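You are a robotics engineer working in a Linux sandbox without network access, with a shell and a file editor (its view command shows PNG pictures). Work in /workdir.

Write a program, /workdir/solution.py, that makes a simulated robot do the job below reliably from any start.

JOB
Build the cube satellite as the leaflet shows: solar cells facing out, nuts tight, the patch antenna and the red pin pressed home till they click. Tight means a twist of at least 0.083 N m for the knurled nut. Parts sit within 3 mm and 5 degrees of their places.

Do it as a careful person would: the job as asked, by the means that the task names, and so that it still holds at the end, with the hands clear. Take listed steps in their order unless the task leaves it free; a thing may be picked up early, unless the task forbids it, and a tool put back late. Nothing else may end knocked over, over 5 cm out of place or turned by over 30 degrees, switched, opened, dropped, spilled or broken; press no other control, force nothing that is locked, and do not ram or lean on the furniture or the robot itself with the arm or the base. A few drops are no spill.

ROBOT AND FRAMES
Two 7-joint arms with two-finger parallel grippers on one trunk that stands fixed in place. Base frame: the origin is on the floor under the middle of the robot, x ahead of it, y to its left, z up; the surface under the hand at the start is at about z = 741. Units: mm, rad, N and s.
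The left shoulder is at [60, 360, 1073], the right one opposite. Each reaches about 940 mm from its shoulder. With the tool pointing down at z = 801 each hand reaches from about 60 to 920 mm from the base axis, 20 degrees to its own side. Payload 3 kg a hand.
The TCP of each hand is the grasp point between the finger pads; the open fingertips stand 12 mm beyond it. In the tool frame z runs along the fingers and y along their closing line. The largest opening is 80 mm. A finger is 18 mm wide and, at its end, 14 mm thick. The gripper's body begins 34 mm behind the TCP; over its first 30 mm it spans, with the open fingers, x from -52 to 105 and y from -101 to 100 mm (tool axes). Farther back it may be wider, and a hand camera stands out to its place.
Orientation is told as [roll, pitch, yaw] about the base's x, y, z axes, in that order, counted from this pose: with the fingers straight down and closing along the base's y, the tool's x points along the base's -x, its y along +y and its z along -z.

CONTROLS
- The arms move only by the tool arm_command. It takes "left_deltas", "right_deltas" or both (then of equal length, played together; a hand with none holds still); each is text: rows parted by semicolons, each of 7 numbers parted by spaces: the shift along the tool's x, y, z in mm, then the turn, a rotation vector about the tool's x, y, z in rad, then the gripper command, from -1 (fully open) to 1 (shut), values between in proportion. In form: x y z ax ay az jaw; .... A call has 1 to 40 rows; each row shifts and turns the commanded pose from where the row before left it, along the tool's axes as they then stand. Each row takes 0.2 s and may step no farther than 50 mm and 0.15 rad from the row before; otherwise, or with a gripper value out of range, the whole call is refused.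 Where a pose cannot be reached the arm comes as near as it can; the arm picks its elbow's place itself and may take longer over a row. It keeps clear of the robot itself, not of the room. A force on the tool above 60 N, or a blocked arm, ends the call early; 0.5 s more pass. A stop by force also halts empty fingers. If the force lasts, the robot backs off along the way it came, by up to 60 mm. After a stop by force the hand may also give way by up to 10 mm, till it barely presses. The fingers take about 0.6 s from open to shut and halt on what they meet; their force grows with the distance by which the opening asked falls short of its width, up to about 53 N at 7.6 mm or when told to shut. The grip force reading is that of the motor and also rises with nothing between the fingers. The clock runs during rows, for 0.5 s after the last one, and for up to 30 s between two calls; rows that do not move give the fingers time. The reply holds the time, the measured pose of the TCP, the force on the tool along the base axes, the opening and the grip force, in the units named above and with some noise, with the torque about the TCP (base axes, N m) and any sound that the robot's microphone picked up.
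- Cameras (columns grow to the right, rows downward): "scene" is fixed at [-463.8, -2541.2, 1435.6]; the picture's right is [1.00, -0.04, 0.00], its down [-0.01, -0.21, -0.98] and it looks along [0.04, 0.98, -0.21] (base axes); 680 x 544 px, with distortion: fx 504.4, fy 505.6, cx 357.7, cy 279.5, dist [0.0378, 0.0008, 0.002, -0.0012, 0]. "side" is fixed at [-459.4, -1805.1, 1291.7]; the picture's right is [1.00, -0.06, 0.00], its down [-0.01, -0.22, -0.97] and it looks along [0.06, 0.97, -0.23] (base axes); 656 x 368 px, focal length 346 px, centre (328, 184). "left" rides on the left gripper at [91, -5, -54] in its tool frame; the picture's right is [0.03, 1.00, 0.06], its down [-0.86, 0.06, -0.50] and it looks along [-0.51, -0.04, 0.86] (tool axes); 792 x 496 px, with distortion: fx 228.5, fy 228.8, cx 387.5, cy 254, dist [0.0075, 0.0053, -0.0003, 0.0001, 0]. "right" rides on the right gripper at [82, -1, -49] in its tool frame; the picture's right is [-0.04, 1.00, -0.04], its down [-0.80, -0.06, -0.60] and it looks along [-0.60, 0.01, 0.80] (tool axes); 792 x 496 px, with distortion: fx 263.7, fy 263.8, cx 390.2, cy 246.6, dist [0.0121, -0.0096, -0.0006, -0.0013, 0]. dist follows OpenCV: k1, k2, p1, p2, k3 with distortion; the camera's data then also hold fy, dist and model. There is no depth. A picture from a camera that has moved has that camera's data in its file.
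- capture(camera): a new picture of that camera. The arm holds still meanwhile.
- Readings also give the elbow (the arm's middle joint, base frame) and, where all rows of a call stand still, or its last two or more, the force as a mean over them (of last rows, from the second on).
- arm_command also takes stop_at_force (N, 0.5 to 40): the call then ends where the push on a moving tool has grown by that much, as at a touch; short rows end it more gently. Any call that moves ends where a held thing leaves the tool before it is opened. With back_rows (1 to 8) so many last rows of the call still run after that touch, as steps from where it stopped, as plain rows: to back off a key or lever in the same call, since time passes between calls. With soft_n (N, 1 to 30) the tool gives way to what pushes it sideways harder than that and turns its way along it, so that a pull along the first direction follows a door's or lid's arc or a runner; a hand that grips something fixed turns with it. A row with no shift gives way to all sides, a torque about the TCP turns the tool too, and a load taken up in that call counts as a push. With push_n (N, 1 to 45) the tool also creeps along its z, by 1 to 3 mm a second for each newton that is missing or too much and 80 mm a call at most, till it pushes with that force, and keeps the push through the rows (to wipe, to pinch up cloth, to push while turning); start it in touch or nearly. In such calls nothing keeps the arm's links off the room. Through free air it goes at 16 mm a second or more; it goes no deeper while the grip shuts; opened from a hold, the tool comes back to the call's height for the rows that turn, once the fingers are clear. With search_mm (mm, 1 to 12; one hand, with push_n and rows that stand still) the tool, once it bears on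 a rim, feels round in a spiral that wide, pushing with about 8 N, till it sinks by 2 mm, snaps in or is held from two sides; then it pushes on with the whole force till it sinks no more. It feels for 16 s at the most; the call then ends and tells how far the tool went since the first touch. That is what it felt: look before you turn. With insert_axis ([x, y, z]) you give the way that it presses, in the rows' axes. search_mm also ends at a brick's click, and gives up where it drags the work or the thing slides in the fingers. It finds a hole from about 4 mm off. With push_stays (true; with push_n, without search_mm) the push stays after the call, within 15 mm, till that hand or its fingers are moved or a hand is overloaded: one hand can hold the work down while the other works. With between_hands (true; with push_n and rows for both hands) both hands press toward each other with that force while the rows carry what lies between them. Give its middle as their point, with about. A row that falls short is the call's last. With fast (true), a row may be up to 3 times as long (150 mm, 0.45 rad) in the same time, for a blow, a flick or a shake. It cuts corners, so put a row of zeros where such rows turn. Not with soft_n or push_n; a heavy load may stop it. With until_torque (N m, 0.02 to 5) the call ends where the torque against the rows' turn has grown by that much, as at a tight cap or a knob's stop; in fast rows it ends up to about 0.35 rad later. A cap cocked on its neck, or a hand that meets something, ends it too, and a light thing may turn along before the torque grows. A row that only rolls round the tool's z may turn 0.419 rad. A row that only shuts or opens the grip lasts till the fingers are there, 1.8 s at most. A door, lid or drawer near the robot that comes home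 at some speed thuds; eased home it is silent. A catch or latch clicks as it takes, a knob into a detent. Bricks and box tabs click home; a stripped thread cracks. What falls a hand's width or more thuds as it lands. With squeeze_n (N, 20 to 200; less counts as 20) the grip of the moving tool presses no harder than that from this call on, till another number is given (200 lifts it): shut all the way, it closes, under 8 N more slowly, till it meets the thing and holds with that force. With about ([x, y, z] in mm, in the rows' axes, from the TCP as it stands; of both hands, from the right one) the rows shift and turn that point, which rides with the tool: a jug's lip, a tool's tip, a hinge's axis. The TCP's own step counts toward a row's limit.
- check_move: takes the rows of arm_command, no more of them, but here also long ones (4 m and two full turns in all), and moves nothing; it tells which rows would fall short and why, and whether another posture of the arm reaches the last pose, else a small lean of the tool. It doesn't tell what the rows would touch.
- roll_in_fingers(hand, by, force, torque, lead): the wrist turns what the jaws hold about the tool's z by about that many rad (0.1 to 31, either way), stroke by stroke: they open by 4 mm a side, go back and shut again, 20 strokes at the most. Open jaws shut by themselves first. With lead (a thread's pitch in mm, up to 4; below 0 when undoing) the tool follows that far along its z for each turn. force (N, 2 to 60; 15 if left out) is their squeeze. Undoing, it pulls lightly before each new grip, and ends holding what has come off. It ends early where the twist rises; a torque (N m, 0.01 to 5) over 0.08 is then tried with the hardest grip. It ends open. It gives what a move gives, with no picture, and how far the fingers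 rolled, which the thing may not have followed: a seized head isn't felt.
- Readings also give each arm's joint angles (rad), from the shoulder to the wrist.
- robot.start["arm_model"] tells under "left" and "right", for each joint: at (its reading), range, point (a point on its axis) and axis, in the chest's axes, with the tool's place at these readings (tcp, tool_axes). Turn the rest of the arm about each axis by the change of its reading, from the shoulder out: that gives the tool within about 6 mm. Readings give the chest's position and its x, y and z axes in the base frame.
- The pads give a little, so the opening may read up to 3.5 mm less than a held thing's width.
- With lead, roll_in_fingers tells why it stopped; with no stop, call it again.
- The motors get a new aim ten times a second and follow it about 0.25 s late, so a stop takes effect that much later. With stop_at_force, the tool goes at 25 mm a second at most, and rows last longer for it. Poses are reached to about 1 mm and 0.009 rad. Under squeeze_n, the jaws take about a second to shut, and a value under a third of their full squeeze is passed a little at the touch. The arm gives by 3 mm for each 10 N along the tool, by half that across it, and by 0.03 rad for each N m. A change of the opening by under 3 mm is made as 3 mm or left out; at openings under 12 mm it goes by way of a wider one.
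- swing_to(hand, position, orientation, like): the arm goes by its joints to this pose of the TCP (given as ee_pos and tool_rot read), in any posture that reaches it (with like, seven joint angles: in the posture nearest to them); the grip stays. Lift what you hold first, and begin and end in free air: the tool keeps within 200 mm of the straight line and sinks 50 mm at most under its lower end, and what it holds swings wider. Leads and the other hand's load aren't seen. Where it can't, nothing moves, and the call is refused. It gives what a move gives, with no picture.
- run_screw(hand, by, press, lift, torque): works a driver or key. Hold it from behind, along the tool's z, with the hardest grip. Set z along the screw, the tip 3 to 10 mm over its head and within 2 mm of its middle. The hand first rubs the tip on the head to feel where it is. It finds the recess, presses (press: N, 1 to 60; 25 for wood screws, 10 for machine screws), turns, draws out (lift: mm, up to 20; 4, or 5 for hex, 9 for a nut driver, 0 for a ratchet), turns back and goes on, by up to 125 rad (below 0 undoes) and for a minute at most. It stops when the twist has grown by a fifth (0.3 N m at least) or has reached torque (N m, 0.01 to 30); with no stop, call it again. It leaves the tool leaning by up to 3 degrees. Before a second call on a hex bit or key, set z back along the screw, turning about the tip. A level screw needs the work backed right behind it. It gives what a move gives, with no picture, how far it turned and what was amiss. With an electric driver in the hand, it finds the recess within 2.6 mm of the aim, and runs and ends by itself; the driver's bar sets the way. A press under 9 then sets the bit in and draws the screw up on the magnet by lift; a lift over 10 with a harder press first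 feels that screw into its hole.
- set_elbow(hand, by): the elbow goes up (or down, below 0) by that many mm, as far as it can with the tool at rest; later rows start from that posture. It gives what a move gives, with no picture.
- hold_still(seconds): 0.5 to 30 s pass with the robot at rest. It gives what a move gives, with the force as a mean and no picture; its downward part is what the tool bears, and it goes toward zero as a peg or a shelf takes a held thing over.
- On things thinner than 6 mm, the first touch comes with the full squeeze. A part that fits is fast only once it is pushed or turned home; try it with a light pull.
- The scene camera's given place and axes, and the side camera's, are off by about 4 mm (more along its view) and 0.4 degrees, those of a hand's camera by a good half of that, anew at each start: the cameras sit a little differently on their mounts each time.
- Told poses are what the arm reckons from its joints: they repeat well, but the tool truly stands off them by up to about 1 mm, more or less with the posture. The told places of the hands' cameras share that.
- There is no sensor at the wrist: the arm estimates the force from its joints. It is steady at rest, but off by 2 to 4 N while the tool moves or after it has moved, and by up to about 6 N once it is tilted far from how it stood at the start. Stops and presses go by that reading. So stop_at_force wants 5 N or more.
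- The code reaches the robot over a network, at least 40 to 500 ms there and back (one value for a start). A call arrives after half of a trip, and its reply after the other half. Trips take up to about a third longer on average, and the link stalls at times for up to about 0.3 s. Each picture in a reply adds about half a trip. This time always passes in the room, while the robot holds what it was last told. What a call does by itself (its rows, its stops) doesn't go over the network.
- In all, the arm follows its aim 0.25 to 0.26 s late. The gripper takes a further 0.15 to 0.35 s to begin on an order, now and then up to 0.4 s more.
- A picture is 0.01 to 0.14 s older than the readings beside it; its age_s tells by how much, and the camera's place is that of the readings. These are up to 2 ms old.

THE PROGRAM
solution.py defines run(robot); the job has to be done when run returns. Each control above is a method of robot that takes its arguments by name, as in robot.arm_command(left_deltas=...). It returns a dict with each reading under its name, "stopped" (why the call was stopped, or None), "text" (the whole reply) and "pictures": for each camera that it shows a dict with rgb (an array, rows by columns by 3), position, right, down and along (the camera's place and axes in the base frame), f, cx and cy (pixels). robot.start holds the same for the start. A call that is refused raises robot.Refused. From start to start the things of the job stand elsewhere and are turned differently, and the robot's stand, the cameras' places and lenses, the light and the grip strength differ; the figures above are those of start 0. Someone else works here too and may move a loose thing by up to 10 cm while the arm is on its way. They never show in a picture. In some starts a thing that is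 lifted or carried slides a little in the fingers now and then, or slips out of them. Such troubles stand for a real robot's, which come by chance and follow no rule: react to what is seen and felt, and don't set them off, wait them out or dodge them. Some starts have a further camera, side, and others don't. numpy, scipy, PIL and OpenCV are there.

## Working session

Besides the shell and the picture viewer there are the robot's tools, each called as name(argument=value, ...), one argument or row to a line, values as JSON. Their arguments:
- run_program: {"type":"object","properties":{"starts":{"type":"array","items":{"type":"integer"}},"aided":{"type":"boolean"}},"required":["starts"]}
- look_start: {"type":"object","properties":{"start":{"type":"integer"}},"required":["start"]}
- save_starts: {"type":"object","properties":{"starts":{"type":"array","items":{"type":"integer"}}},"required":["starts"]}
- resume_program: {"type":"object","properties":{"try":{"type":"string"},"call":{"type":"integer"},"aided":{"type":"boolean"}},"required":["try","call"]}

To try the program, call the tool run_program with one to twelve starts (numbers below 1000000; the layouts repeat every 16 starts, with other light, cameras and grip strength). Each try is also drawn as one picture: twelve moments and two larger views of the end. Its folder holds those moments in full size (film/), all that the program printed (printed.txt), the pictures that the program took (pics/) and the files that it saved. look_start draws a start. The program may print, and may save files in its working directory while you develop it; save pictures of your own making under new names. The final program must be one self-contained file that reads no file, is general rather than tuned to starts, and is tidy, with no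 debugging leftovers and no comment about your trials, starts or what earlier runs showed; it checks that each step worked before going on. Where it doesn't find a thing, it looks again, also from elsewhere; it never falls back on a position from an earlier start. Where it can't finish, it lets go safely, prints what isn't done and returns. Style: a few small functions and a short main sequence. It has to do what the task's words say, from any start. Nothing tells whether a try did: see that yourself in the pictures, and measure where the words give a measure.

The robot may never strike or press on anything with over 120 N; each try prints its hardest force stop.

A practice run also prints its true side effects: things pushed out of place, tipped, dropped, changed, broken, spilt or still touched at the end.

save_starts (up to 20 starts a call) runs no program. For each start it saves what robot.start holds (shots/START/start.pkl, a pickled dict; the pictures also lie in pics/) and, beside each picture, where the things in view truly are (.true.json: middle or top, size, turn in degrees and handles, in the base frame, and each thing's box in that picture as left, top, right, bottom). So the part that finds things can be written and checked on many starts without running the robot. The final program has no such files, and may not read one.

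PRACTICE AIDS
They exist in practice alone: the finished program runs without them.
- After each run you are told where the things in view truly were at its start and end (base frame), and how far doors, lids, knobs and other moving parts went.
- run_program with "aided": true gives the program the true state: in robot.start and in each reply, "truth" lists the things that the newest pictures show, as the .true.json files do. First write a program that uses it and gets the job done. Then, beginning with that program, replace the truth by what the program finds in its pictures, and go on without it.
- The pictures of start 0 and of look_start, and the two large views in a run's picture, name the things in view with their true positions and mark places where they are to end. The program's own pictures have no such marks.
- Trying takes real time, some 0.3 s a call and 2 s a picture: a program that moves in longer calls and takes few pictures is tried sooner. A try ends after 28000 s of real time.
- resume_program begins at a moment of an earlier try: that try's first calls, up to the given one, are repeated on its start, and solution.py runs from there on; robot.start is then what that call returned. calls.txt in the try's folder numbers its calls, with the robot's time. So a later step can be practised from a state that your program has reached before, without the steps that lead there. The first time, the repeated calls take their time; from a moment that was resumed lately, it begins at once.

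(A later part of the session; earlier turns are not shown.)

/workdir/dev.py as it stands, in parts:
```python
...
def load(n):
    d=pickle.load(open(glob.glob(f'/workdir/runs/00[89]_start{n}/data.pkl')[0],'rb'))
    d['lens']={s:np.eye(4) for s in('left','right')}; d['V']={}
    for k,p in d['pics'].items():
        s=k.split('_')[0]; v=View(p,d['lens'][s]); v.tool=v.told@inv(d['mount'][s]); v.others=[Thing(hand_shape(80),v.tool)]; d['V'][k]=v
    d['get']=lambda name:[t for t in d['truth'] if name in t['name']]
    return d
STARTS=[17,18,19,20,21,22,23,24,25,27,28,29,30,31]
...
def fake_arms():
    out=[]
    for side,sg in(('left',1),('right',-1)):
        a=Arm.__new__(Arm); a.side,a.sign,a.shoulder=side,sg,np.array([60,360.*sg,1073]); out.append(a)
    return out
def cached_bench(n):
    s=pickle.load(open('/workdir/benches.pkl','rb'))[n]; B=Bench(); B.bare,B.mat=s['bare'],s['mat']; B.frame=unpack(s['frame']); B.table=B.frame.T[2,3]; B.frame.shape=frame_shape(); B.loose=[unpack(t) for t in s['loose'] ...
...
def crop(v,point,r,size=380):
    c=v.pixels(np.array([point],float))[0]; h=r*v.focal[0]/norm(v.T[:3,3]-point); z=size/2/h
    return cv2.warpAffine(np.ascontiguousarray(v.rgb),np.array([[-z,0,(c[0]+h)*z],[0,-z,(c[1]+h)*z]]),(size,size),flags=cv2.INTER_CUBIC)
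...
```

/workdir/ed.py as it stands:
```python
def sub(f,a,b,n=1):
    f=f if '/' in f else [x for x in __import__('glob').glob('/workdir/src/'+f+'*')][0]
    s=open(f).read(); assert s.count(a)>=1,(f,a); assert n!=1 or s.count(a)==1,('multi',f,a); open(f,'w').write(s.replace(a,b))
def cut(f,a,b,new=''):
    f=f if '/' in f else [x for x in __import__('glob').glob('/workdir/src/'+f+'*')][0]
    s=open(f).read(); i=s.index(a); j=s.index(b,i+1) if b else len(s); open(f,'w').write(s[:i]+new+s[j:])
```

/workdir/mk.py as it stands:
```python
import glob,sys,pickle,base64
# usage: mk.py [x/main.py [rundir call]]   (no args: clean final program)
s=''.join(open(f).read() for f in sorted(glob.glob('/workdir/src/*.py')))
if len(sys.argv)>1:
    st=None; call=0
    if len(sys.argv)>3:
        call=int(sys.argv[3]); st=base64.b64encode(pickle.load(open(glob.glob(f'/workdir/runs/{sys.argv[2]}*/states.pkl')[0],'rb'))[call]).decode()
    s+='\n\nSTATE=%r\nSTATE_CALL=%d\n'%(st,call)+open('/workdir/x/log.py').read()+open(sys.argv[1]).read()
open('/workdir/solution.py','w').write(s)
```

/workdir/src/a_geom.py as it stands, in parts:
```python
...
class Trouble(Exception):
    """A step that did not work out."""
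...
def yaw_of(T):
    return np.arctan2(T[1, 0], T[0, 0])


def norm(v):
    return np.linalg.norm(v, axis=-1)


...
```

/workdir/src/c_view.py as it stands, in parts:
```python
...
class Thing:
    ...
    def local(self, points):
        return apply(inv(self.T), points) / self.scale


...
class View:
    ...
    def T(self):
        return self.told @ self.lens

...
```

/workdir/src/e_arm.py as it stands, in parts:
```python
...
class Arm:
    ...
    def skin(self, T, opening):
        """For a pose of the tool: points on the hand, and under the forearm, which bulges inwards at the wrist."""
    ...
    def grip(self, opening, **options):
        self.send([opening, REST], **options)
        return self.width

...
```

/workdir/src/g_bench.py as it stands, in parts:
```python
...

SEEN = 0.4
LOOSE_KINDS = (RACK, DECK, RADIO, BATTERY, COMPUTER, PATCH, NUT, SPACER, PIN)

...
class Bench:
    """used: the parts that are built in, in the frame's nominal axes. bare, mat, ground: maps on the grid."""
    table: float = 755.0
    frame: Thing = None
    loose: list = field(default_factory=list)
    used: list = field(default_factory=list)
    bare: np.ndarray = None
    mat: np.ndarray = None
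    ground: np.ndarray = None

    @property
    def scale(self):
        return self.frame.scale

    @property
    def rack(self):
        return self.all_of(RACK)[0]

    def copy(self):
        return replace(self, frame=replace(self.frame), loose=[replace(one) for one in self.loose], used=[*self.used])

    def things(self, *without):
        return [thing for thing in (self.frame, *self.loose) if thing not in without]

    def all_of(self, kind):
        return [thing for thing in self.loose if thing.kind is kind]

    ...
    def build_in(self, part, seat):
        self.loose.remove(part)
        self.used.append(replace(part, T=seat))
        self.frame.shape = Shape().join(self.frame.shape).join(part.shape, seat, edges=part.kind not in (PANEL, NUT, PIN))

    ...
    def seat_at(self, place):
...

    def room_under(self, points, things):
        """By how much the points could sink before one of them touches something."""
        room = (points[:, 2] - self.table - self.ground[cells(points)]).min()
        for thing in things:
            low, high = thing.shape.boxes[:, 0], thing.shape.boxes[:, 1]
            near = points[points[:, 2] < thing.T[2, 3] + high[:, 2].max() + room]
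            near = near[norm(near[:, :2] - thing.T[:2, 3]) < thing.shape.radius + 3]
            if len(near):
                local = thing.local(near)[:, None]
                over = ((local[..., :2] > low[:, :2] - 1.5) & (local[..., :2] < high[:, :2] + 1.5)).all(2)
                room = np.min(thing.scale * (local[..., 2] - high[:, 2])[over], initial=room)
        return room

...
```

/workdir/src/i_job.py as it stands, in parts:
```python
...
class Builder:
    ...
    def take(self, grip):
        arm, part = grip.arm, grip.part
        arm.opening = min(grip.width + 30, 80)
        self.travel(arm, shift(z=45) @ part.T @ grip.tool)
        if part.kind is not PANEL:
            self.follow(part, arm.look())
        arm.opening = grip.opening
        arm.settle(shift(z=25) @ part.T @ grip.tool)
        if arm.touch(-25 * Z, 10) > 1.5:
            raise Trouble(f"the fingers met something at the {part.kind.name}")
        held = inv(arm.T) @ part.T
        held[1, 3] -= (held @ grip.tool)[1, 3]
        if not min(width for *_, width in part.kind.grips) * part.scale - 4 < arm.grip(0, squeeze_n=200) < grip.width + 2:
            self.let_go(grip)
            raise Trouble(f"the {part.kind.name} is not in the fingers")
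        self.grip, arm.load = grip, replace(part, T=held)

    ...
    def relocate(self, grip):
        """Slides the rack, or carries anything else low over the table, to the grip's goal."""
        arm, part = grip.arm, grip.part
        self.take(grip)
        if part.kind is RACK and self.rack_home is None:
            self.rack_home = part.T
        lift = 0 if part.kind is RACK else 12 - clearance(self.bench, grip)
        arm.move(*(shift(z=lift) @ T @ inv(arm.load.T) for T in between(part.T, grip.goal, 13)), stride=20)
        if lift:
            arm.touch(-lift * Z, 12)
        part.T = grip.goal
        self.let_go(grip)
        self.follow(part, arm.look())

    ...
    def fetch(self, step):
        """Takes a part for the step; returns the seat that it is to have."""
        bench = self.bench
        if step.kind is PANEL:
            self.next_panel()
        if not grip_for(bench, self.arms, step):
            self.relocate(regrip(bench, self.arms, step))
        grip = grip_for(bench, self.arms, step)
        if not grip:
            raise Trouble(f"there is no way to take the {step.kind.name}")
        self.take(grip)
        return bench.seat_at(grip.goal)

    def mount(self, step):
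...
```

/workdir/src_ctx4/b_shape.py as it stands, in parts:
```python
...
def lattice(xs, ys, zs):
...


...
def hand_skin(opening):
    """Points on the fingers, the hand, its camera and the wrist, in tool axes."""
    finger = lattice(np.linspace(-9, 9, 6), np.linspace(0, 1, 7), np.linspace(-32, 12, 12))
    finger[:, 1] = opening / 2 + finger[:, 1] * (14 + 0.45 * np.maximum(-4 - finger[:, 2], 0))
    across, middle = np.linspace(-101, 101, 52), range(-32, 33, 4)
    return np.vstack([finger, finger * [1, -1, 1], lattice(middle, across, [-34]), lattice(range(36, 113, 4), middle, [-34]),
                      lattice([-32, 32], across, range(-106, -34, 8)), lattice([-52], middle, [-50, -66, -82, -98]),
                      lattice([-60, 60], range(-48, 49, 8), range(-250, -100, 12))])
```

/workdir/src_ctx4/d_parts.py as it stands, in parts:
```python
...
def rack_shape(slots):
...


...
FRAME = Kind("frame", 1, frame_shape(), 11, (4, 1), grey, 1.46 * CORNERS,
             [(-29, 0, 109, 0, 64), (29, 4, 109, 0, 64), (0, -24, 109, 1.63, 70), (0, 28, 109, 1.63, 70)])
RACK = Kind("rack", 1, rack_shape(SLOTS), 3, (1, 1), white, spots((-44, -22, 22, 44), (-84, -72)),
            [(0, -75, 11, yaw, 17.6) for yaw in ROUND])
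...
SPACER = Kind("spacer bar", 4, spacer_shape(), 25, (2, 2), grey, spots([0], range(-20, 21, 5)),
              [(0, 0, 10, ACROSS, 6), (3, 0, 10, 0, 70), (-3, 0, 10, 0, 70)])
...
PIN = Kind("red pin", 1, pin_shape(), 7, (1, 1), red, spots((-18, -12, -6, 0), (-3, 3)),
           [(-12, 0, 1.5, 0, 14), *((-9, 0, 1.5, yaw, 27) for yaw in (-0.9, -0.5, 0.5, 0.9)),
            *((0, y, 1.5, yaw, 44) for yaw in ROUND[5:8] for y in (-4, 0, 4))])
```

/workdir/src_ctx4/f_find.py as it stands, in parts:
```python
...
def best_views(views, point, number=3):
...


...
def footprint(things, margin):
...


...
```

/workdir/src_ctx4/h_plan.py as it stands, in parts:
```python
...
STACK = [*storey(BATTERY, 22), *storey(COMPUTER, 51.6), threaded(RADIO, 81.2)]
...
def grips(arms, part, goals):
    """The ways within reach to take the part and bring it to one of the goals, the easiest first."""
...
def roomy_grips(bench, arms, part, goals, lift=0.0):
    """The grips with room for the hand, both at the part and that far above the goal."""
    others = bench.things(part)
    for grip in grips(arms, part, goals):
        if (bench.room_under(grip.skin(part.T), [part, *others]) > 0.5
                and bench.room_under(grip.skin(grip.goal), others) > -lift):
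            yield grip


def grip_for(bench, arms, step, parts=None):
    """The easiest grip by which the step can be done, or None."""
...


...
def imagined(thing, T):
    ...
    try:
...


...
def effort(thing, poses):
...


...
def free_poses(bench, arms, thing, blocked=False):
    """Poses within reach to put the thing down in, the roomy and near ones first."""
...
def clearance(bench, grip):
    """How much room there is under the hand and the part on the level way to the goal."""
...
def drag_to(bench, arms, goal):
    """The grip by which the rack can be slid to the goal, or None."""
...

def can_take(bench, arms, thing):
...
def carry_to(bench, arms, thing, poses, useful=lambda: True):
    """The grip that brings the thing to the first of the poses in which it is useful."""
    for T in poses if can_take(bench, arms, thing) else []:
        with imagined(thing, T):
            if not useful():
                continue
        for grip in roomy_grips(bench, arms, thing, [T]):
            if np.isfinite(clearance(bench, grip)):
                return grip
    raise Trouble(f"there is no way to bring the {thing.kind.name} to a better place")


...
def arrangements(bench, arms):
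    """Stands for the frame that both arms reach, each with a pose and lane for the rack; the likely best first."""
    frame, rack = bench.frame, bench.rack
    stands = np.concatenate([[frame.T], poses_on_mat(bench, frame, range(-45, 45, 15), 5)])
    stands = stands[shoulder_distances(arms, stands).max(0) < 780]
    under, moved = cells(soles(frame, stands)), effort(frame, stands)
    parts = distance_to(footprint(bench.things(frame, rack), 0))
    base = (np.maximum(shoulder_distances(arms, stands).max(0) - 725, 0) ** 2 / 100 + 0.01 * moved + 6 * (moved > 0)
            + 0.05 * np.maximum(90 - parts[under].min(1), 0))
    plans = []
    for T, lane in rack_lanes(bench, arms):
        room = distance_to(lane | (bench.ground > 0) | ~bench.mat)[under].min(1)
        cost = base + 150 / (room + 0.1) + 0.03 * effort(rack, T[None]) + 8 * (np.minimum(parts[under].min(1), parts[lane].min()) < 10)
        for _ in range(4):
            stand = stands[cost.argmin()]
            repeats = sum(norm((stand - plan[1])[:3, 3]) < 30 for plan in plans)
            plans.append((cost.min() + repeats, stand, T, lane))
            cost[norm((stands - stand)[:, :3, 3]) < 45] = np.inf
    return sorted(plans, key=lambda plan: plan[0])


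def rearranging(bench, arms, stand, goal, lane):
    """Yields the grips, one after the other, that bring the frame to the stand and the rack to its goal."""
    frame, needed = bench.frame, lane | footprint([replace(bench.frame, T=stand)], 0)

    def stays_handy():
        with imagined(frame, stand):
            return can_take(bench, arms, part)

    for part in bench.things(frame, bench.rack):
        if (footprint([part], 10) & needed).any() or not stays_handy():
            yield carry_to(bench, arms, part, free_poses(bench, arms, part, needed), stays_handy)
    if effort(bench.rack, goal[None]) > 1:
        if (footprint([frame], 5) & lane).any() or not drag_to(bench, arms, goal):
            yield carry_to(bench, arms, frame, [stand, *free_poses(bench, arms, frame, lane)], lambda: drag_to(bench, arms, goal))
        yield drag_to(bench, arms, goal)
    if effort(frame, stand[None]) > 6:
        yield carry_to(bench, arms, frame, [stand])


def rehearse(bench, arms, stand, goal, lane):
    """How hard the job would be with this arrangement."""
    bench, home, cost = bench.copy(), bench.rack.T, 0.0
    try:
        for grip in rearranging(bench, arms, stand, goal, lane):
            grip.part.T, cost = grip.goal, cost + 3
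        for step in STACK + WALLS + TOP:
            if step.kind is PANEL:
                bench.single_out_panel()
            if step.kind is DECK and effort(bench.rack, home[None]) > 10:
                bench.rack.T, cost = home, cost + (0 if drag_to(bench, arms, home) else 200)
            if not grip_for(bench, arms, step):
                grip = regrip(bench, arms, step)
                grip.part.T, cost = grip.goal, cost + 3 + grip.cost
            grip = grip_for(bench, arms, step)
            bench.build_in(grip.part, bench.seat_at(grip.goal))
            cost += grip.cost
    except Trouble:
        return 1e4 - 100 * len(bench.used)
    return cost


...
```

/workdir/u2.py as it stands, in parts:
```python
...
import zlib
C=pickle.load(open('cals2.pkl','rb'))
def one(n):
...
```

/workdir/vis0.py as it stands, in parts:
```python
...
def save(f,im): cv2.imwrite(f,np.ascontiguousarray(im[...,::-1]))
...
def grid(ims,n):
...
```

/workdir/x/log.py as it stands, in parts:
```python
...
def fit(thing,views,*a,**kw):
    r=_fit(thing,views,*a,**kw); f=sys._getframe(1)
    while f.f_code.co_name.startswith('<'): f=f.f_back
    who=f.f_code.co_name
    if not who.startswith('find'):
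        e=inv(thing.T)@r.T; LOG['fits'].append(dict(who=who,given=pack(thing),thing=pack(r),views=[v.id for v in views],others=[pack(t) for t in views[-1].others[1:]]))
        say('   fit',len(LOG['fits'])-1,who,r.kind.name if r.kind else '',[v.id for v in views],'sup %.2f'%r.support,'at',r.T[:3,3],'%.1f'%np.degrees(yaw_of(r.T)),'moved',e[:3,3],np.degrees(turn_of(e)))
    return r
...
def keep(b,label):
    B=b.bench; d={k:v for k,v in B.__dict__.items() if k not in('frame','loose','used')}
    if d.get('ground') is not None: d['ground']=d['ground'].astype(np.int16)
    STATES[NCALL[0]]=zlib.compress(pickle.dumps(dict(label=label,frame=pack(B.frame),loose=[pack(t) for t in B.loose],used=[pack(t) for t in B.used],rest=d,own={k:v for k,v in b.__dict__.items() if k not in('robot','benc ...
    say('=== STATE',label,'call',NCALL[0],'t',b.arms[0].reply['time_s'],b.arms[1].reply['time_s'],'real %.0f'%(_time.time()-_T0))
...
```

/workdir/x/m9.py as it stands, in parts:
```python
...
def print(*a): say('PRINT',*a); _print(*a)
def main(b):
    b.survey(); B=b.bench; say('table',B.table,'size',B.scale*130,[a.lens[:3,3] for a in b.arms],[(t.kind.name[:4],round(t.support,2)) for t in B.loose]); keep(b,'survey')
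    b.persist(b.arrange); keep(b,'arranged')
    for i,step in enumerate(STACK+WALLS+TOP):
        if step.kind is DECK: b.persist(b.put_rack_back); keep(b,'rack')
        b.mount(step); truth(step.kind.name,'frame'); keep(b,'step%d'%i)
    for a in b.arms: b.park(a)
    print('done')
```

View /workdir/v/t.png

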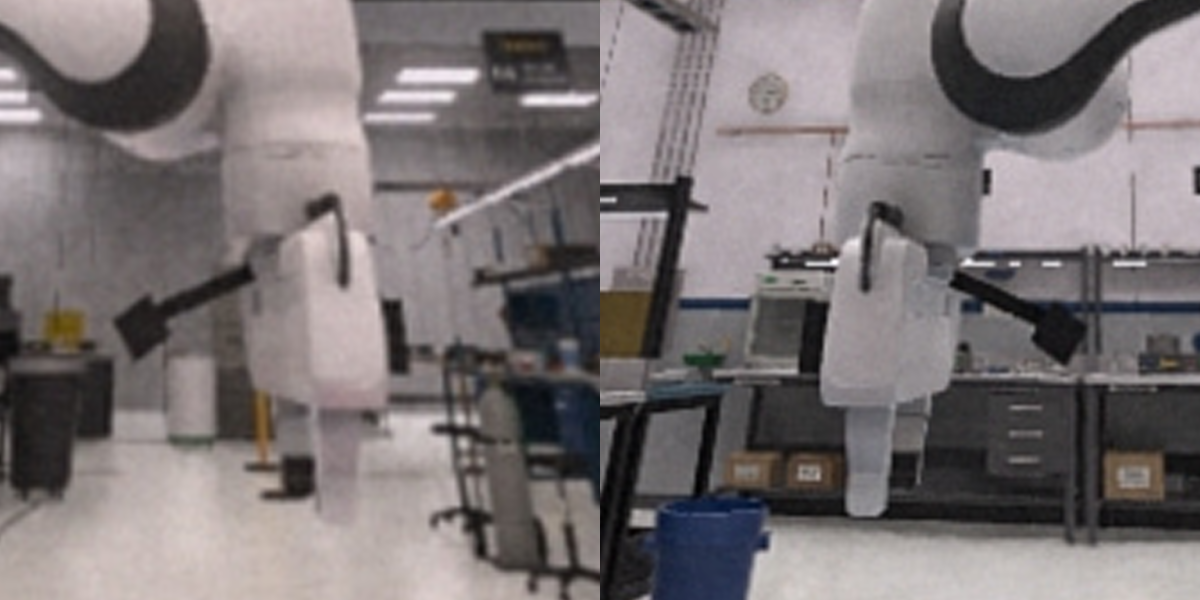

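```bash
cd /workdir && export OMP_NUM_THREADS=1 && cat > e1.py <<'EOF'
from ed import *
sub('b_','''                      lattice([-32, 32], across, range(-106, -34, 8)), lattice([-52], middle, [-50, -66, -82, -98]),
                      lattice([-60, 60], range(-48, 49, 8), range(-250, -100, 12))])''','''                      lattice([-32, 32], across, range(-106, -34, 8)), lattice(range(-53, -32, 4), middle, [-45]),
                      lattice([-53], middle, range(-101, -45, 8)), lattice([-60, 60], range(-48, 49, 8), range(-250, -100, 12))])''')
sub('g_','''    ground: np.ndarray = None
''','''    ground: np.ndarray = None
    slack: float = 0.0
''')
sub('g_','''    def copy(self):
        return replace(self, frame=replace(self.frame), loose=[replace(one) for one in self.loose], used=[*self.used])''','''    def draft(self):
        """A copy to plan with, which allows for the frame and the rack ending a little off their planned places."""
        return replace(self, frame=replace(self.frame), loose=[*map(replace, self.loose)], used=[*self.used], slack=4.0)''')
sub('h_','bench.copy()','bench.draft()')
sub('g_','def room_under(self, points, things):','def room_under(self, points, things, aimed_at=None):')
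sub('g_','''            near = near[norm(near[:, :2] - thing.T[:2, 3]) < thing.shape.radius + 3]''','''            margin = 1.5 + self.slack * (thing.kind in (FRAME, RACK) and thing is not aimed_at)
            near = near[norm(near[:, :2] - thing.T[:2, 3]) < thing.shape.radius + 2 * margin]''')
sub('g_','low[:, :2] - 1.5) & (local[..., :2] < high[:, :2] + 1.5)','low[:, :2] - margin) & (local[..., :2] < high[:, :2] + margin)')
sub('h_','[part, *others]) > 0.5','[part, *others], part) > 0.5')
sub('h_','bench.room_under(grip.skin(grip.goal), others) > -lift','bench.room_under(grip.skin(grip.goal), others, bench.frame if lift else None) > -lift')
sub('i_','''        arm, part = grip.arm, grip.part
        self.take(grip)
        if part.kind is RACK''','''        if not grip:
            raise Trouble("the rack cannot be slid as planned")
        arm, part = grip.arm, grip.part
        self.take(grip)
        if part.kind is RACK''')
sub('i_',"else 12 - clearance(self.bench, grip)","else 12 + part.shape.radius / 3 - clearance(self.bench, grip)")
sub('./x/log.py',"('robot','bench','arms')","('robot','bench','arms','grip')")
sub('./x/log.py',"while f.f_code.co_name.startswith('<'):","while f.f_code.co_name.startswith(('<','best_of')):")
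sub('./x/m9.py',"round(t.support,2)","int(100*t.support)")
EOF
python3 e1.py; (python3 u3.py 0 17 18 19 20 21 22 23 > o1.txt & python3 u3.py 24 25 27 28 29 30 31 > o2.txt; wait; cat o1.txt o2.txt)
```

```text
0 6s [726. 631.] >fra r3 >rac r13 >fra r3 | ba:l11 <rack r9 > r2 re:r13 8s
17 5s [609. 738.] >fra r3 >rac r12 >fra r3 | ba:l9 <rack r11 > l1 re:l14 7s
18 7s [698. 719.] >rac r12 >fra l6 | ba:l13 co:l6 <rack r8 > l1 re:l13 8s
19 10s [645. 748.] >fra l3 >rac r19 >fra l3 | <rack r8 > r5 re:l13 15s
20 12s [617. 725.] >fra l3 >rac r14 | <rack r8 > r1 re:r13 13s
21 7s [644. 728.] >fra l3 >rac l12 >fra l3 | <rack r9 > r1 re:r13 8s
22 17s [666. 718.] >fra l3 | ba:l5 co:l10 > r10 re:r13 20s
23 7s [693. 672.] >fra l3 >rac l14 >fra l3 | <rack r10 > r3 re:r13 8s
24 9s [666. 718.] >red l1 >fra l4 >rac r12 | <rack r8 re:r13 10s
25 19s [708. 644.] >fra r3 >rac r12 >fra l3 | <rack r8 > l6 re:l13 21s
27 7s [680. 721.] >rac r12 >fra l3 | <rack r8 > l5 re:l13 9s
28 108s [626. 732.] >fra l3 >rac r13 >fra l3 | TROUBLE there is no way to bring the spacer bar to a better place 112s
29 9s [729. 689.] >rac r12 >fra r3 | <rack r8 > l10 re:l13 13s
30 5s [724. 694.] >red r1 >rac r12 >fra l12 | <rack r8 > r1 re:r13 6s
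31 9s [694. 724.] >red l1 >fra r3 >rac r14 | sp:l5 <rack r8 > l2 re:r13 11s
```

```bash
cd /workdir && export OMP_NUM_THREADS=1 && cat > w2.py <<'EOF'
from dev import *
A=fake_arms(); B=cached_bench(28); d=load(28)
for t in B.things(): print(t.kind.name,t.T[:3,3].round(0),round(np.degrees(yaw_of(t.T))))
for p in B.all_of(SPACER):
    gs=grips(A,p,[p.T]); print(p.T[:2,3].round(),len(gs))
    for g in gs[:14]:
        r=[(round(B.room_under(g.skin(p.T),[t]),1),t.kind.name[:4]) for t in B.things()]
        print('    ',g.arm.side,round(g.width),g.tool[:3,2].round(2),round(g.cost,1),sorted(r)[:2])
v=d['V']['right_side']; save('v/t.png',crop(v,B.all_of(SPACER)[0].T[:3,3],170,800))
EOF
python3 w2.py
```

```text
frame [699.  77. 736.] 110
rack [795. -72. 736.] -98
antenna deck [756. 461. 740.] 153
radio board [603. 320. 740.] 113
battery board [749. 293. 740.] -90
computer board [625. 449. 740.] -59
patch antenna [ 738. -363.  740.] 60
knurled nut [ 760. -252.  740.] 0
knurled nut [ 797. -302.  740.] 0
knurled nut [ 795. -331.  740.] 0
knurled nut [ 796. -382.  740.] 0
spacer bar [ 857. -269.  740.] 82
spacer bar [ 814. -236.  740.] 102
spacer bar [ 844. -319.  740.] 126
spacer bar [ 871. -365.  740.] 118
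red pin [658. -52. 736.] 4
[ 857. -269.] 20
     right 6 [-0.   -0.16 -0.99] 3.4 [(np.float64(10.1), 'ante'), (np.float64(10.1), 'batt')]
     right 6 [-0.   -0.16 -0.99] 3.4 [(np.float64(10.1), 'ante'), (np.float64(10.1), 'batt')]
     right 6 [-0.   -0.31 -0.95] 4.3 [(np.float64(10.1), 'ante'), (np.float64(10.1), 'batt')]
     right 6 [-0.   -0.31 -0.95] 4.3 [(np.float64(7.3), 'spac'), (np.float64(8.9), 'knur')]
     right 6 [-0.   -0.45 -0.89] 6.5 [(np.float64(10.1), 'ante'), (np.float64(10.1), 'batt')]
     right 6 [-0.   -0.45 -0.89] 6.5 [(np.float64(-7.1), 'knur'), (np.float64(-4.6), 'spac')]
     right 70 [ 0.45  0.   -0.89] 8.7 [(np.float64(-20.7), 'spac'), (np.float64(-2.7), 'ante')]
     right 70 [ 0.45  0.   -0.89] 8.7 [(np.float64(-22.6), 'spac'), (np.float64(-4.4), 'spac')]
     right 6 [-0.   -0.59 -0.81] 8.8 [(np.float64(6.7), 'spac'), (np.float64(10.1), 'ante')]
     right 6 [-0.   -0.59 -0.81] 8.8 [(np.float64(-25.4), 'knur'), (np.float64(-20.2), 'ante')]
     right 70 [ 0.45 -0.   -0.89] 9.2 [(np.float64(8.0), 'ante'), (np.float64(8.0), 'batt')]
     right 70 [ 0.45 -0.   -0.89] 9.3 [(np.float64(4.7), 'ante'), (np.float64(4.7), 'batt')]
     right 70 [ 0.59  0.   -0.81] 11.1 [(np.float64(-40.1), 'spac'), (np.float64(-20.2), 'ante')]
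     right 70 [ 0.59  0.   -0.81] 11.1 [(np.float64(-40.1), 'spac'), (np.float64(-19.0), 'spac')]
[ 814. -236.] 52
     right 6 [-0. -0. -1.] 0.9 [(np.float64(3.2), 'ante'), (np.float64(3.2), 'batt')]
     right 70 [ 0.  0. -1.] 1.2 [(np.float64(-6.7), 'knur'), (np.float64(3.2), 'ante')]
     right 70 [ 0.  0. -1.] 1.2 [(np.float64(-6.7), 'knur'), (np.float64(3.2), 'ante')]
     right 70 [-0.  0. -1.] 1.2 [(np.float64(-6.7), 'knur'), (np.float64(3.2), 'ante')]
     right 70 [-0.  0. -1.] 1.2 [(np.float64(-6.7), 'knur'), (np.float64(3.2), 'ante')]
     right 6 [ 0.  0. -1.] 1.5 [(np.float64(3.2), 'ante'), (np.float64(3.2), 'batt')]
     right 6 [-0.   -0.16 -0.99] 2.3 [(np.float64(3.2), 'ante'), (np.float64(3.2), 'batt')]
     right 70 [-0.16  0.   -0.99] 2.9 [(np.float64(-5.0), 'knur'), (np.float64(3.2), 'ante')]
     right 70 [-0.16  0.   -0.99] 2.9 [(np.float64(-6.1), 'knur'), (np.float64(3.2), 'ante')]
     right 6 [-0.   -0.16 -0.99] 2.9 [(np.float64(3.2), 'ante'), (np.float64(3.2), 'batt')]
     right 70 [ 0.16  0.   -0.99] 3.1 [(np.float64(-6.7), 'knur'), (np.float64(4.3), 'ante')]
     right 70 [ 0.16 -0.   -0.99] 3.1 [(np.float64(-6.7), 'knur'), (np.float64(4.3), 'ante')]
     right 70 [ 0.16 -0.   -0.99] 3.1 [(np.float64(-6.7), 'knur'), (np.float64(5.4), 'ante')]
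     right 70 [ 0.16  0.   -0.99] 3.1 [(np.float64(-6.7), 'knur'), (np.float64(5.4), 'ante')]
[ 844. -319.] 30
     right 6 [-0. -0. -1.] 2.4 [(np.float64(10.0), 'ante'), (np.float64(10.0), 'batt')]
     right 6 [-0.   -0.16 -0.99] 2.4 [(np.float64(10.0), 'ante'), (np.float64(10.0), 'batt')]
     right 70 [-0.  0. -1.] 2.5 [(np.float64(-6.7), 'knur'), (np.float64(3.0), 'spac')]
     right 70 [ 0.  0. -1.] 2.5 [(np.float64(-6.7), 'knur'), (np.float64(3.0), 'spac')]
     right 70 [-0.  0. -1.] 2.8 [(np.float64(10.0), 'ante'), (np.float64(10.0), 'batt')]
     right 70 [ 0.  0. -1.] 2.8 [(np.float64(10.0), 'ante'), (np.float64(10.0), 'batt')]
     right 70 [-0.16  0.   -0.99] 3.2 [(np.float64(-6.7), 'knur'), (np.float64(6.1), 'spac')]
     right 70 [-0.16  0.   -0.99] 3.2 [(np.float64(-6.7), 'knur'), (np.float64(6.1), 'spac')]
     right 70 [-0.16  0.   -0.99] 3.4 [(np.float64(10.0), 'ante'), (np.float64(10.0), 'batt')]
     right 70 [-0.16  0.   -0.99] 3.4 [(np.float64(10.0), 'ante'), (np.float64(10.0), 'batt')]
     right 6 [-0.   -0.31 -0.95] 4.3 [(np.float64(10.0), 'ante'), (np.float64(10.0), 'batt')]
     right 70 [-0.31  0.   -0.95] 4.6 [(np.float64(0.9), 'knur'), (np.float64(5.4), 'spac')]
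     right 70 [-0.31  0.   -0.95] 4.6 [(np.float64(0.9), 'knur'), (np.float64(1.0), 'spac')]
     right 70 [-0.31  0.   -0.95] 4.6 [(np.float64(5.8), 'spac'), (np.float64(10.0), 'ante')]
[ 871. -365.] 21
     right 6 [-0.   -0.16 -0.99] 4.0 [(np.float64(3.0), 'ante'), (np.float64(3.0), 'batt')]
     right 6 [-0.   -0.31 -0.95] 4.5 [(np.float64(3.0), 'ante'), (np.float64(3.0), 'batt')]
     right 70 [-0.31  0.   -0.95] 6.3 [(np.float64(-2.6), 'spac'), (np.float64(10.0), 'ante')]
     right 70 [-0.31  0.   -0.95] 6.3 [(np.float64(10.0), 'ante'), (np.float64(10.0), 'batt')]
     right 70 [-0.31  0.   -0.95] 6.5 [(np.float64(-5.1), 'spac'), (np.float64(8.5), 'ante')]
     right 70 [-0.31  0.   -0.95] 6.5 [(np.float64(8.5), 'ante'), (np.float64(8.5), 'batt')]
     right 6 [-0.   -0.45 -0.89] 6.5 [(np.float64(-2.8), 'ante'), (np.float64(-2.8), 'batt')]
     right 70 [-0.45  0.   -0.89] 7.9 [(np.float64(-21.0), 'spac'), (np.float64(0.2), 'knur')]
     right 70 [-0.45  0.   -0.89] 7.9 [(np.float64(10.0), 'ante'), (np.float64(10.0), 'batt')]
     right 70 [-0.45  0.   -0.89] 8.1 [(np.float64(-22.8), 'spac'), (np.float64(-3.5), 'knur')]
     right 70 [-0.45  0.   -0.89] 8.1 [(np.float64(10.0), 'ante'), (np.float64(10.0), 'batt')]
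     right 6 [-0.   -0.59 -0.81] 8.8 [(np.float64(-20.3), 'ante'), (np.float64(-20.3), 'batt')]
     right 70 [-0.59  0.   -0.81] 9.9 [(np.float64(6.8), 'spac'), (np.float64(10.0), 'ante')]
     right 70 [-0.59  0.   -0.81] 9.9 [(np.float64(-40.3), 'spac'), (np.float64(-16.0), 'knur')]
```

View /workdir/v/t.png

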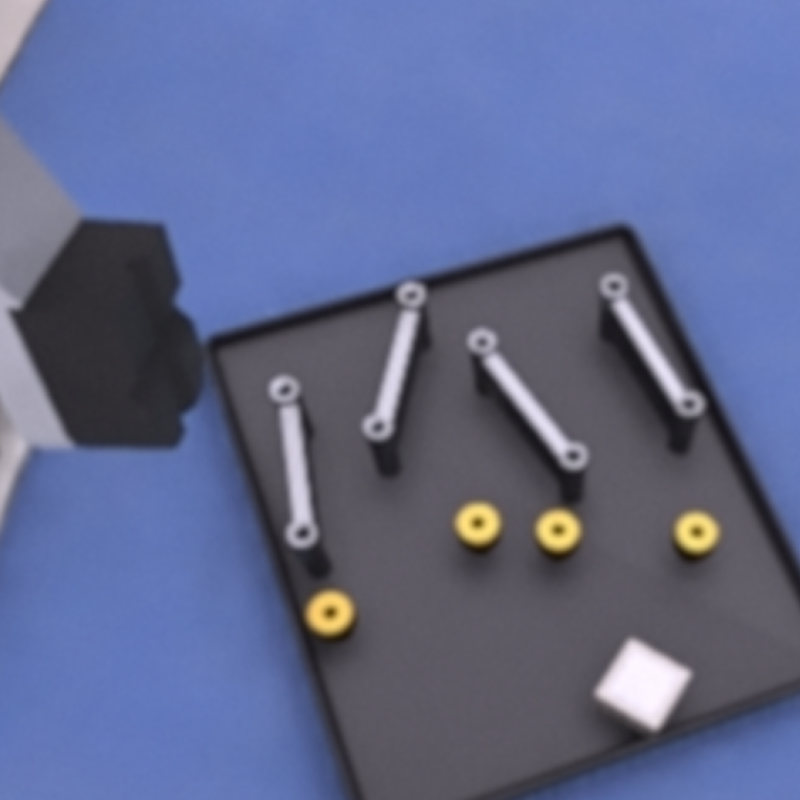

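```bash
cd /workdir && export OMP_NUM_THREADS=1 && cat > w2.py <<'EOF'
from dev import *
A=fake_arms(); B0=cached_bench(28)
for c,*plan in arrangements(B0,A)[:12]:
    B=B0.draft(); row=[round(c,1),plan[0][:2,3].round(),plan[1][:2,3].round(),round(np.degrees(yaw_of(plan[1])))]
    try:
        for g in rearranging(B,A,*plan): g.part.T=g.goal
        for st in STACK:
            g=grip_for(B,A,st)
            if not g:
                p=B.all_of(st.kind)[0]; row+=['no grip',st.kind.name,[q.T[:2,3].round() for q in B.all_of(st.kind)],can_take(B,A,p)]
                row+=[[sorted((round(float(B.room_under(g.skin(p.T),[t])),1),t.kind.name[:4]) for t in B.things())[0] for g in grips(A,p,[p.T])[:5]]]; break
            B.build_in(g.part,B.seat_at(g.goal))
    except Trouble as e: row+=[str(e)]
    print(*row,flush=True)
EOF
python3 w2.py
```

```text
14.8 [630. 100.] [784. -92.] -158 no grip spacer bar [array([ 814., -236.])] False [(-37.8, 'rack'), (-6.7, 'knur'), (-6.7, 'knur'), (-37.8, 'rack'), (-37.8, 'rack')]
19.1 [630. 100.] [ 770. -120.] -158 no grip spacer bar [array([ 814., -236.])] False [(-37.8, 'rack'), (-37.8, 'rack'), (-26.8, 'rack'), (-37.8, 'rack'), (-37.8, 'rack')]
20.1 [620.  50.] [784. -92.] -158 no grip spacer bar [array([ 814., -236.])] False [(-37.8, 'rack'), (-6.7, 'knur'), (-6.7, 'knur'), (-37.8, 'rack'), (-37.8, 'rack')]
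20.7 [630. 100.] [ 756. -106.] -134 no grip spacer bar [array([ 814., -236.])] False [(-37.8, 'rack'), (-26.8, 'rack'), (-26.8, 'rack'), (-37.8, 'rack'), (-37.8, 'rack')]
22.0 [600. 140.] [784. -92.] -158 no grip spacer bar [array([ 814., -236.])] False [(-37.8, 'rack'), (-6.7, 'knur'), (-6.7, 'knur'), (-37.8, 'rack'), (-37.8, 'rack')]
22.2 [620. 100.] [756. -78.] -146 no grip spacer bar [array([ 814., -236.])] False [(-37.8, 'rack'), (-6.7, 'knur'), (-6.7, 'knur'), (-37.8, 'rack'), (-37.8, 'rack')]
23.3 [670.  70.] [784. -92.] -158 no grip spacer bar [array([ 814., -236.])] False [(-37.8, 'rack'), (-6.7, 'knur'), (-6.7, 'knur'), (-37.8, 'rack'), (-37.8, 'rack')]
23.7 [630.  50.] [ 770. -120.] -158 no grip spacer bar [array([ 814., -236.])] False [(-37.8, 'rack'), (-37.8, 'rack'), (-26.8, 'rack'), (-37.8, 'rack'), (-37.8, 'rack')]
25.7 [620. 110.] [756. -50.] -146 no grip spacer bar [array([ 814., -236.])] False [(-37.8, 'rack'), (-6.7, 'knur'), (-6.7, 'knur'), (-37.8, 'rack'), (-37.8, 'rack')]
26.1 [640.  50.] [ 756. -106.] -134 no grip spacer bar [array([ 814., -236.])] False [(-37.8, 'rack'), (-26.8, 'rack'), (-26.8, 'rack'), (-37.8, 'rack'), (-37.8, 'rack')]
26.2 [620. 110.] [728. -78.] -122 no grip spacer bar [array([ 814., -236.])] False [(-37.8, 'rack'), (-6.7, 'knur'), (-6.7, 'knur'), (-37.8, 'rack'), (-37.8, 'rack')]
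26.4 [600. 140.] [ 770. -120.] -158 no grip spacer bar [array([ 814., -236.])] False [(-37.8, 'rack'), (-37.8, 'rack'), (-26.8, 'rack'), (-37.8, 'rack'), (-37.8, 'rack')]
```

```bash
cd /workdir && export OMP_NUM_THREADS=1 && cat > e1.py <<'EOF'
from ed import *
cut('h_','''    frame, needed = bench.frame, lane''','''def rehearse''','''    frame, rack = bench.frame, bench.rack
    needed = lane | footprint([replace(frame, T=stand)], 0)

    def stays_handy():
        early = any(step.kind is part.kind for step in STACK)
        with imagined(frame, stand), imagined(rack, goal if early else rack.T):
            return can_take(bench, arms, part)

    for part in bench.things(frame, rack):
        if (footprint([part], 10) & needed).any() or (can_take(bench, arms, part) and not stays_handy()):
            yield carry_to(bench, arms, part, free_poses(bench, arms, part, needed), stays_handy)
    if effort(rack, goal[None]) > 1:
        if (footprint([frame], 5) & lane).any() or not drag_to(bench, arms, goal):
            yield carry_to(bench, arms, frame, [stand, *free_poses(bench, arms, frame, lane)],
                           lambda: drag_to(bench.draft(), arms, goal))
        yield drag_to(bench, arms, goal)
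    if effort(frame, stand[None]) > 6:
        yield carry_to(bench, arms, frame, [stand])


''')
EOF
python3 e1.py; (python3 u3.py 0 17 18 19 20 21 22 23 > o1.txt & python3 u3.py 24 25 27 28 29 30 31 > o2.txt; wait; cat o1.txt o2.txt); python3 mk.py x/m9.py
```

```text
0 6s [726. 631.] >fra r3 >rac r13 >fra r3 | ba:l11 <rack r9 > r2 re:r13 7s
17 5s [609. 738.] >fra r3 >rac r12 >fra r3 | ba:l9 <rack r11 > l1 re:l14 7s
18 7s [698. 719.] >rac r12 >fra l6 | ba:l13 co:l6 <rack r8 > l1 re:l13 8s
19 10s [645. 748.] >fra l3 >rac r19 >fra l3 | <rack r8 > r5 re:l13 14s
20 12s [617. 725.] >fra l3 >rac r14 | <rack r8 > r1 re:r13 13s
21 7s [644. 728.] >fra l3 >rac l12 >fra l3 | <rack r9 > r1 re:r13 8s
22 36s [712. 722.] >fra l3 | ba:l5 co:l10 TROUBLE there is no way to bring the red pin to a better place 37s
23 7s [693. 672.] >fra l3 >rac l14 >fra l3 | <rack r10 > r3 re:r13 8s
24 9s [666. 718.] >red l1 >fra l4 >rac r12 | <rack r8 re:r13 10s
25 18s [708. 644.] >fra r3 >rac r12 >fra l3 | <rack r8 > l6 re:l13 21s
27 7s [680. 721.] >rac r12 >fra l3 | <rack r8 > l5 re:l13 9s
28 10s [626. 732.] >spa r1 >fra l3 >rac l12 >fra l3 | <rack r9 re:r12 15s
29 12s [729. 689.] >rac r12 >fra r3 | <rack r8 > l10 re:l13 16s
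30 5s [724. 694.] >red r1 >rac r12 >fra l12 | <rack r8 > r1 re:r13 6s
31 10s [694. 724.] >red l1 >fra r3 >rac r12 >fra l3 | sp:l5 <rack r8 > l2 re:r13 12s
```

```bash
cd /workdir && export OMP_NUM_THREADS=1 && cat > w2.py <<'EOF'
from dev import *
A=fake_arms(); ims=[]
for n in STARTS:
    B=cached_bench(n); d=load(n); p=B.all_of(PIN)[0]
    C=pickle.load(open('cals2.pkl','rb'))
    for s in('left','right'): d['lens'][s][:]=C[n,s][0]
    v=best_views([v for k,v in d['V'].items() if k.split('_')[1] in('start','side','mid')],p.T[:3,3])[-1]
    im=crop(v,p.T[:3,3],90,240); cv2.putText(im,'%d %s'%(n,p.T[:2,3].round()),(3,14),0,.45,(255,255,0)); ims.append(im)
    if n==22:
        B.rack.shape=rack_shape([]); print(p.T[:3,3],np.degrees(yaw_of(p.T)),B.rack.T[:3,3],B.frame.T[:3,3])
        for g in grips(A,p,[p.T])[:30]:
            print('    ',g.arm.side,round(g.width),g.tool[:3,2].round(2),round(g.cost,1),[(round(float(B.room_under(g.skin(p.T),t)),1)) for t in ([],[B.rack],[B.frame])])
save('v/t.png',grid(ims,5))
EOF
python3 w2.py
```

```text
[850.821 -30.484 750.449] -87.0080084849673 [ 743.342 -172.512  750.356] [687.9   38.87 750.47]
     right 41 [-0.12  0.44 -0.89] 8.1 [-4.4, -4.4, -20.7]
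     right 41 [-0.12  0.44 -0.89] 8.1 [1.4, 1.4, -20.7]
     right 41 [-0.12  0.44 -0.89] 8.2 [-4.4, -4.4, -21.5]
     right 41 [-0.12  0.44 -0.89] 8.2 [1.4, 1.4, -21.5]
     right 41 [ 0.    0.45 -0.89] 8.3 [1.4, 1.4, -6.7]
     right 41 [ 0.    0.45 -0.89] 8.3 [-4.4, -4.4, -115.9]
     right 41 [ 0.    0.45 -0.89] 8.5 [1.4, 1.4, -39.0]
     right 41 [ 0.    0.45 -0.89] 8.5 [-4.4, -4.4, -115.9]
     right 41 [-0.12  0.44 -0.89] 8.7 [1.4, 1.4, -28.7]
     right 41 [-0.12  0.44 -0.89] 8.7 [-4.4, -4.4, -28.7]
     right 25 [-0.28  0.36 -0.89] 9.4 [-4.4, -4.4, -22.5]
     right 41 [-0.15  0.57 -0.81] 9.6 [1.4, 1.4, -57.9]
     right 41 [-0.15  0.57 -0.81] 9.6 [-22.0, -22.0, -57.9]
     right 41 [-0.15  0.57 -0.81] 9.8 [1.4, 1.4, -60.3]
     right 41 [-0.15  0.57 -0.81] 9.8 [-22.0, -22.0, -60.3]
     right 41 [ 0.    0.59 -0.81] 9.8 [1.4, 1.4, -77.5]
     right 41 [ 0.    0.59 -0.81] 9.8 [-22.0, -22.0, -77.5]
     right 41 [ 0.    0.59 -0.81] 10.0 [1.4, 1.4, -44.6]
     right 41 [ 0.    0.59 -0.81] 10.0 [-22.0, -22.0, -133.4]
     right 41 [-0.15  0.57 -0.81] 10.2 [1.4, 1.4, -57.3]
     right 41 [-0.15  0.57 -0.81] 10.2 [-22.0, -22.0, -57.3]
     right 41 [ 0.15  0.57 -0.81] 10.4 [1.4, 1.4, -73.8]
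     right 41 [ 0.15  0.57 -0.81] 10.4 [-22.0, -22.0, -73.8]
     right 41 [ 0.    0.59 -0.81] 10.5 [1.4, 1.4, -34.9]
     right 41 [ 0.    0.59 -0.81] 10.5 [-22.0, -22.0, -34.9]
     right 41 [ 0.15  0.57 -0.81] 10.6 [1.4, 1.4, -73.8]
     right 41 [ 0.15  0.57 -0.81] 10.6 [-22.0, -22.0, -73.8]
     right 25 [-0.37  0.46 -0.81] 10.9 [-22.0, -22.0, -47.6]
     right 41 [ 0.15  0.57 -0.81] 11.1 [1.4, 1.4, -72.7]
     right 41 [ 0.15  0.57 -0.81] 11.1 [-22.0, -22.0, -72.7]
```

View /workdir/v/t.png

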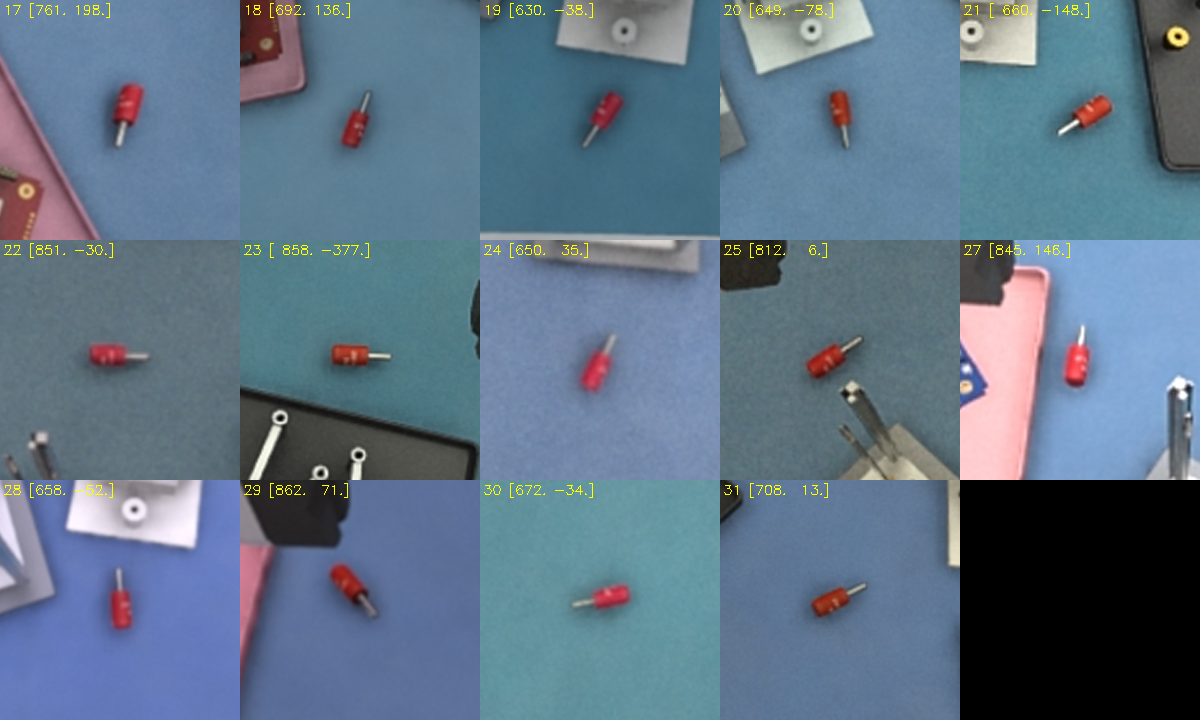

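```bash
cd /workdir && export OMP_NUM_THREADS=1 && cat > e1.py <<'EOF'
from ed import *
cut('h_','''    frame, rack = bench.frame, bench.rack
    needed''','''def rehearse''','''    frame, rack, wary = bench.frame, bench.rack, replace(bench, slack=SLACK)
    needed = lane | footprint([replace(frame, T=stand)], 0)

    def handy(frame_at=stand, rack_at=goal):
        early = any(step.kind is part.kind for step in STACK)
        with imagined(frame, frame_at), imagined(rack, rack_at if early else rack.T):
            return can_take(wary, arms, part)

    def frame_aside(useful):
        return carry_to(bench, arms, frame, [stand, *free_poses(bench, arms, frame, lane)], useful)

    for part in bench.things(frame, rack):
        if (footprint([part], 10) & needed).any() or (not handy() and handy(np.eye(4), rack.T)):
            if not handy(frame.T, rack.T):
                yield frame_aside(lambda: can_take(wary, arms, part))
            yield carry_to(bench, arms, part, free_poses(bench, arms, part, needed), handy)
    if effort(rack, goal[None]) > 1:
        if (footprint([frame], 5) & lane).any() or not drag_to(wary, arms, goal):
            yield frame_aside(lambda: drag_to(wary, arms, goal))
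        yield drag_to(bench, arms, goal)
    if effort(frame, stand[None]) > 6:
        yield carry_to(bench, arms, frame, [stand])


''')
sub('g_','slack=4.0)','slack=SLACK)')
sub('g_','SEEN = 0.4\n','SEEN, SLACK = 0.4, 4.0\n')
sub('h_','''        with imagined(thing, T):
            if not useful():''','''        with imagined(thing, T):
            if not useful() or (footprint([thing], 3) & footprint(bench.things(thing), 0)).any():''')
EOF
python3 e1.py; (python3 u3.py 0 17 18 19 20 21 22 23 > o1.txt & python3 u3.py 24 25 27 28 29 30 31 > o2.txt; wait; cat o1.txt o2.txt); python3 mk.py x/m9.py
```

```text
0 6s [726. 631.] >fra r3 >rac r13 >fra r3 | ba:l11 <rack r9 > r2 re:r13 7s
17 5s [609. 738.] >fra r3 >rac r12 >fra r3 | ba:l9 <rack r11 > l1 re:l14 7s
18 6s [698. 719.] >rac r12 >fra l6 | ba:l13 co:l6 <rack r8 > l1 re:l13 7s
19 10s [645. 748.] >fra l3 >rac r19 >fra l3 | <rack r8 > r5 re:l13 15s
20 12s [617. 725.] >fra l3 >rac r14 | <rack r8 > r1 re:r13 13s
21 7s [644. 728.] >fra l3 >rac l12 >fra l3 | <rack r9 > r1 re:r13 8s
22 14s [712. 722.] >fra l3 >red r10 >fra l3 | ba:l5 co:l10 > r1 re:l13 23s
23 7s [693. 672.] >fra l3 >rac l14 >fra l3 | <rack r10 > r3 re:r13 8s
24 9s [666. 718.] >red l1 >fra l4 >rac r12 | <rack r8 re:r13 10s
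25 18s [708. 644.] >fra r3 >rac r12 >fra l3 | <rack r8 > l6 re:l13 20s
27 7s [680. 721.] >rac r12 >fra l3 | <rack r8 > l5 re:l13 9s
28 10s [626. 732.] >spa r1 >fra l3 >rac l12 >fra l3 | <rack r9 re:r12 15s
29 12s [686. 696.] >fra l3 >red l8 >rac r12 >fra l3 | <rack r8 > l2 re:r13 15s
30 5s [724. 694.] >red r1 >rac r12 >fra l12 | <rack r8 > r1 re:r13 6s
31 10s [694. 724.] >red l1 >fra r3 >rac r12 >fra l3 | sp:l5 <rack r8 > l2 re:r13 12s
```

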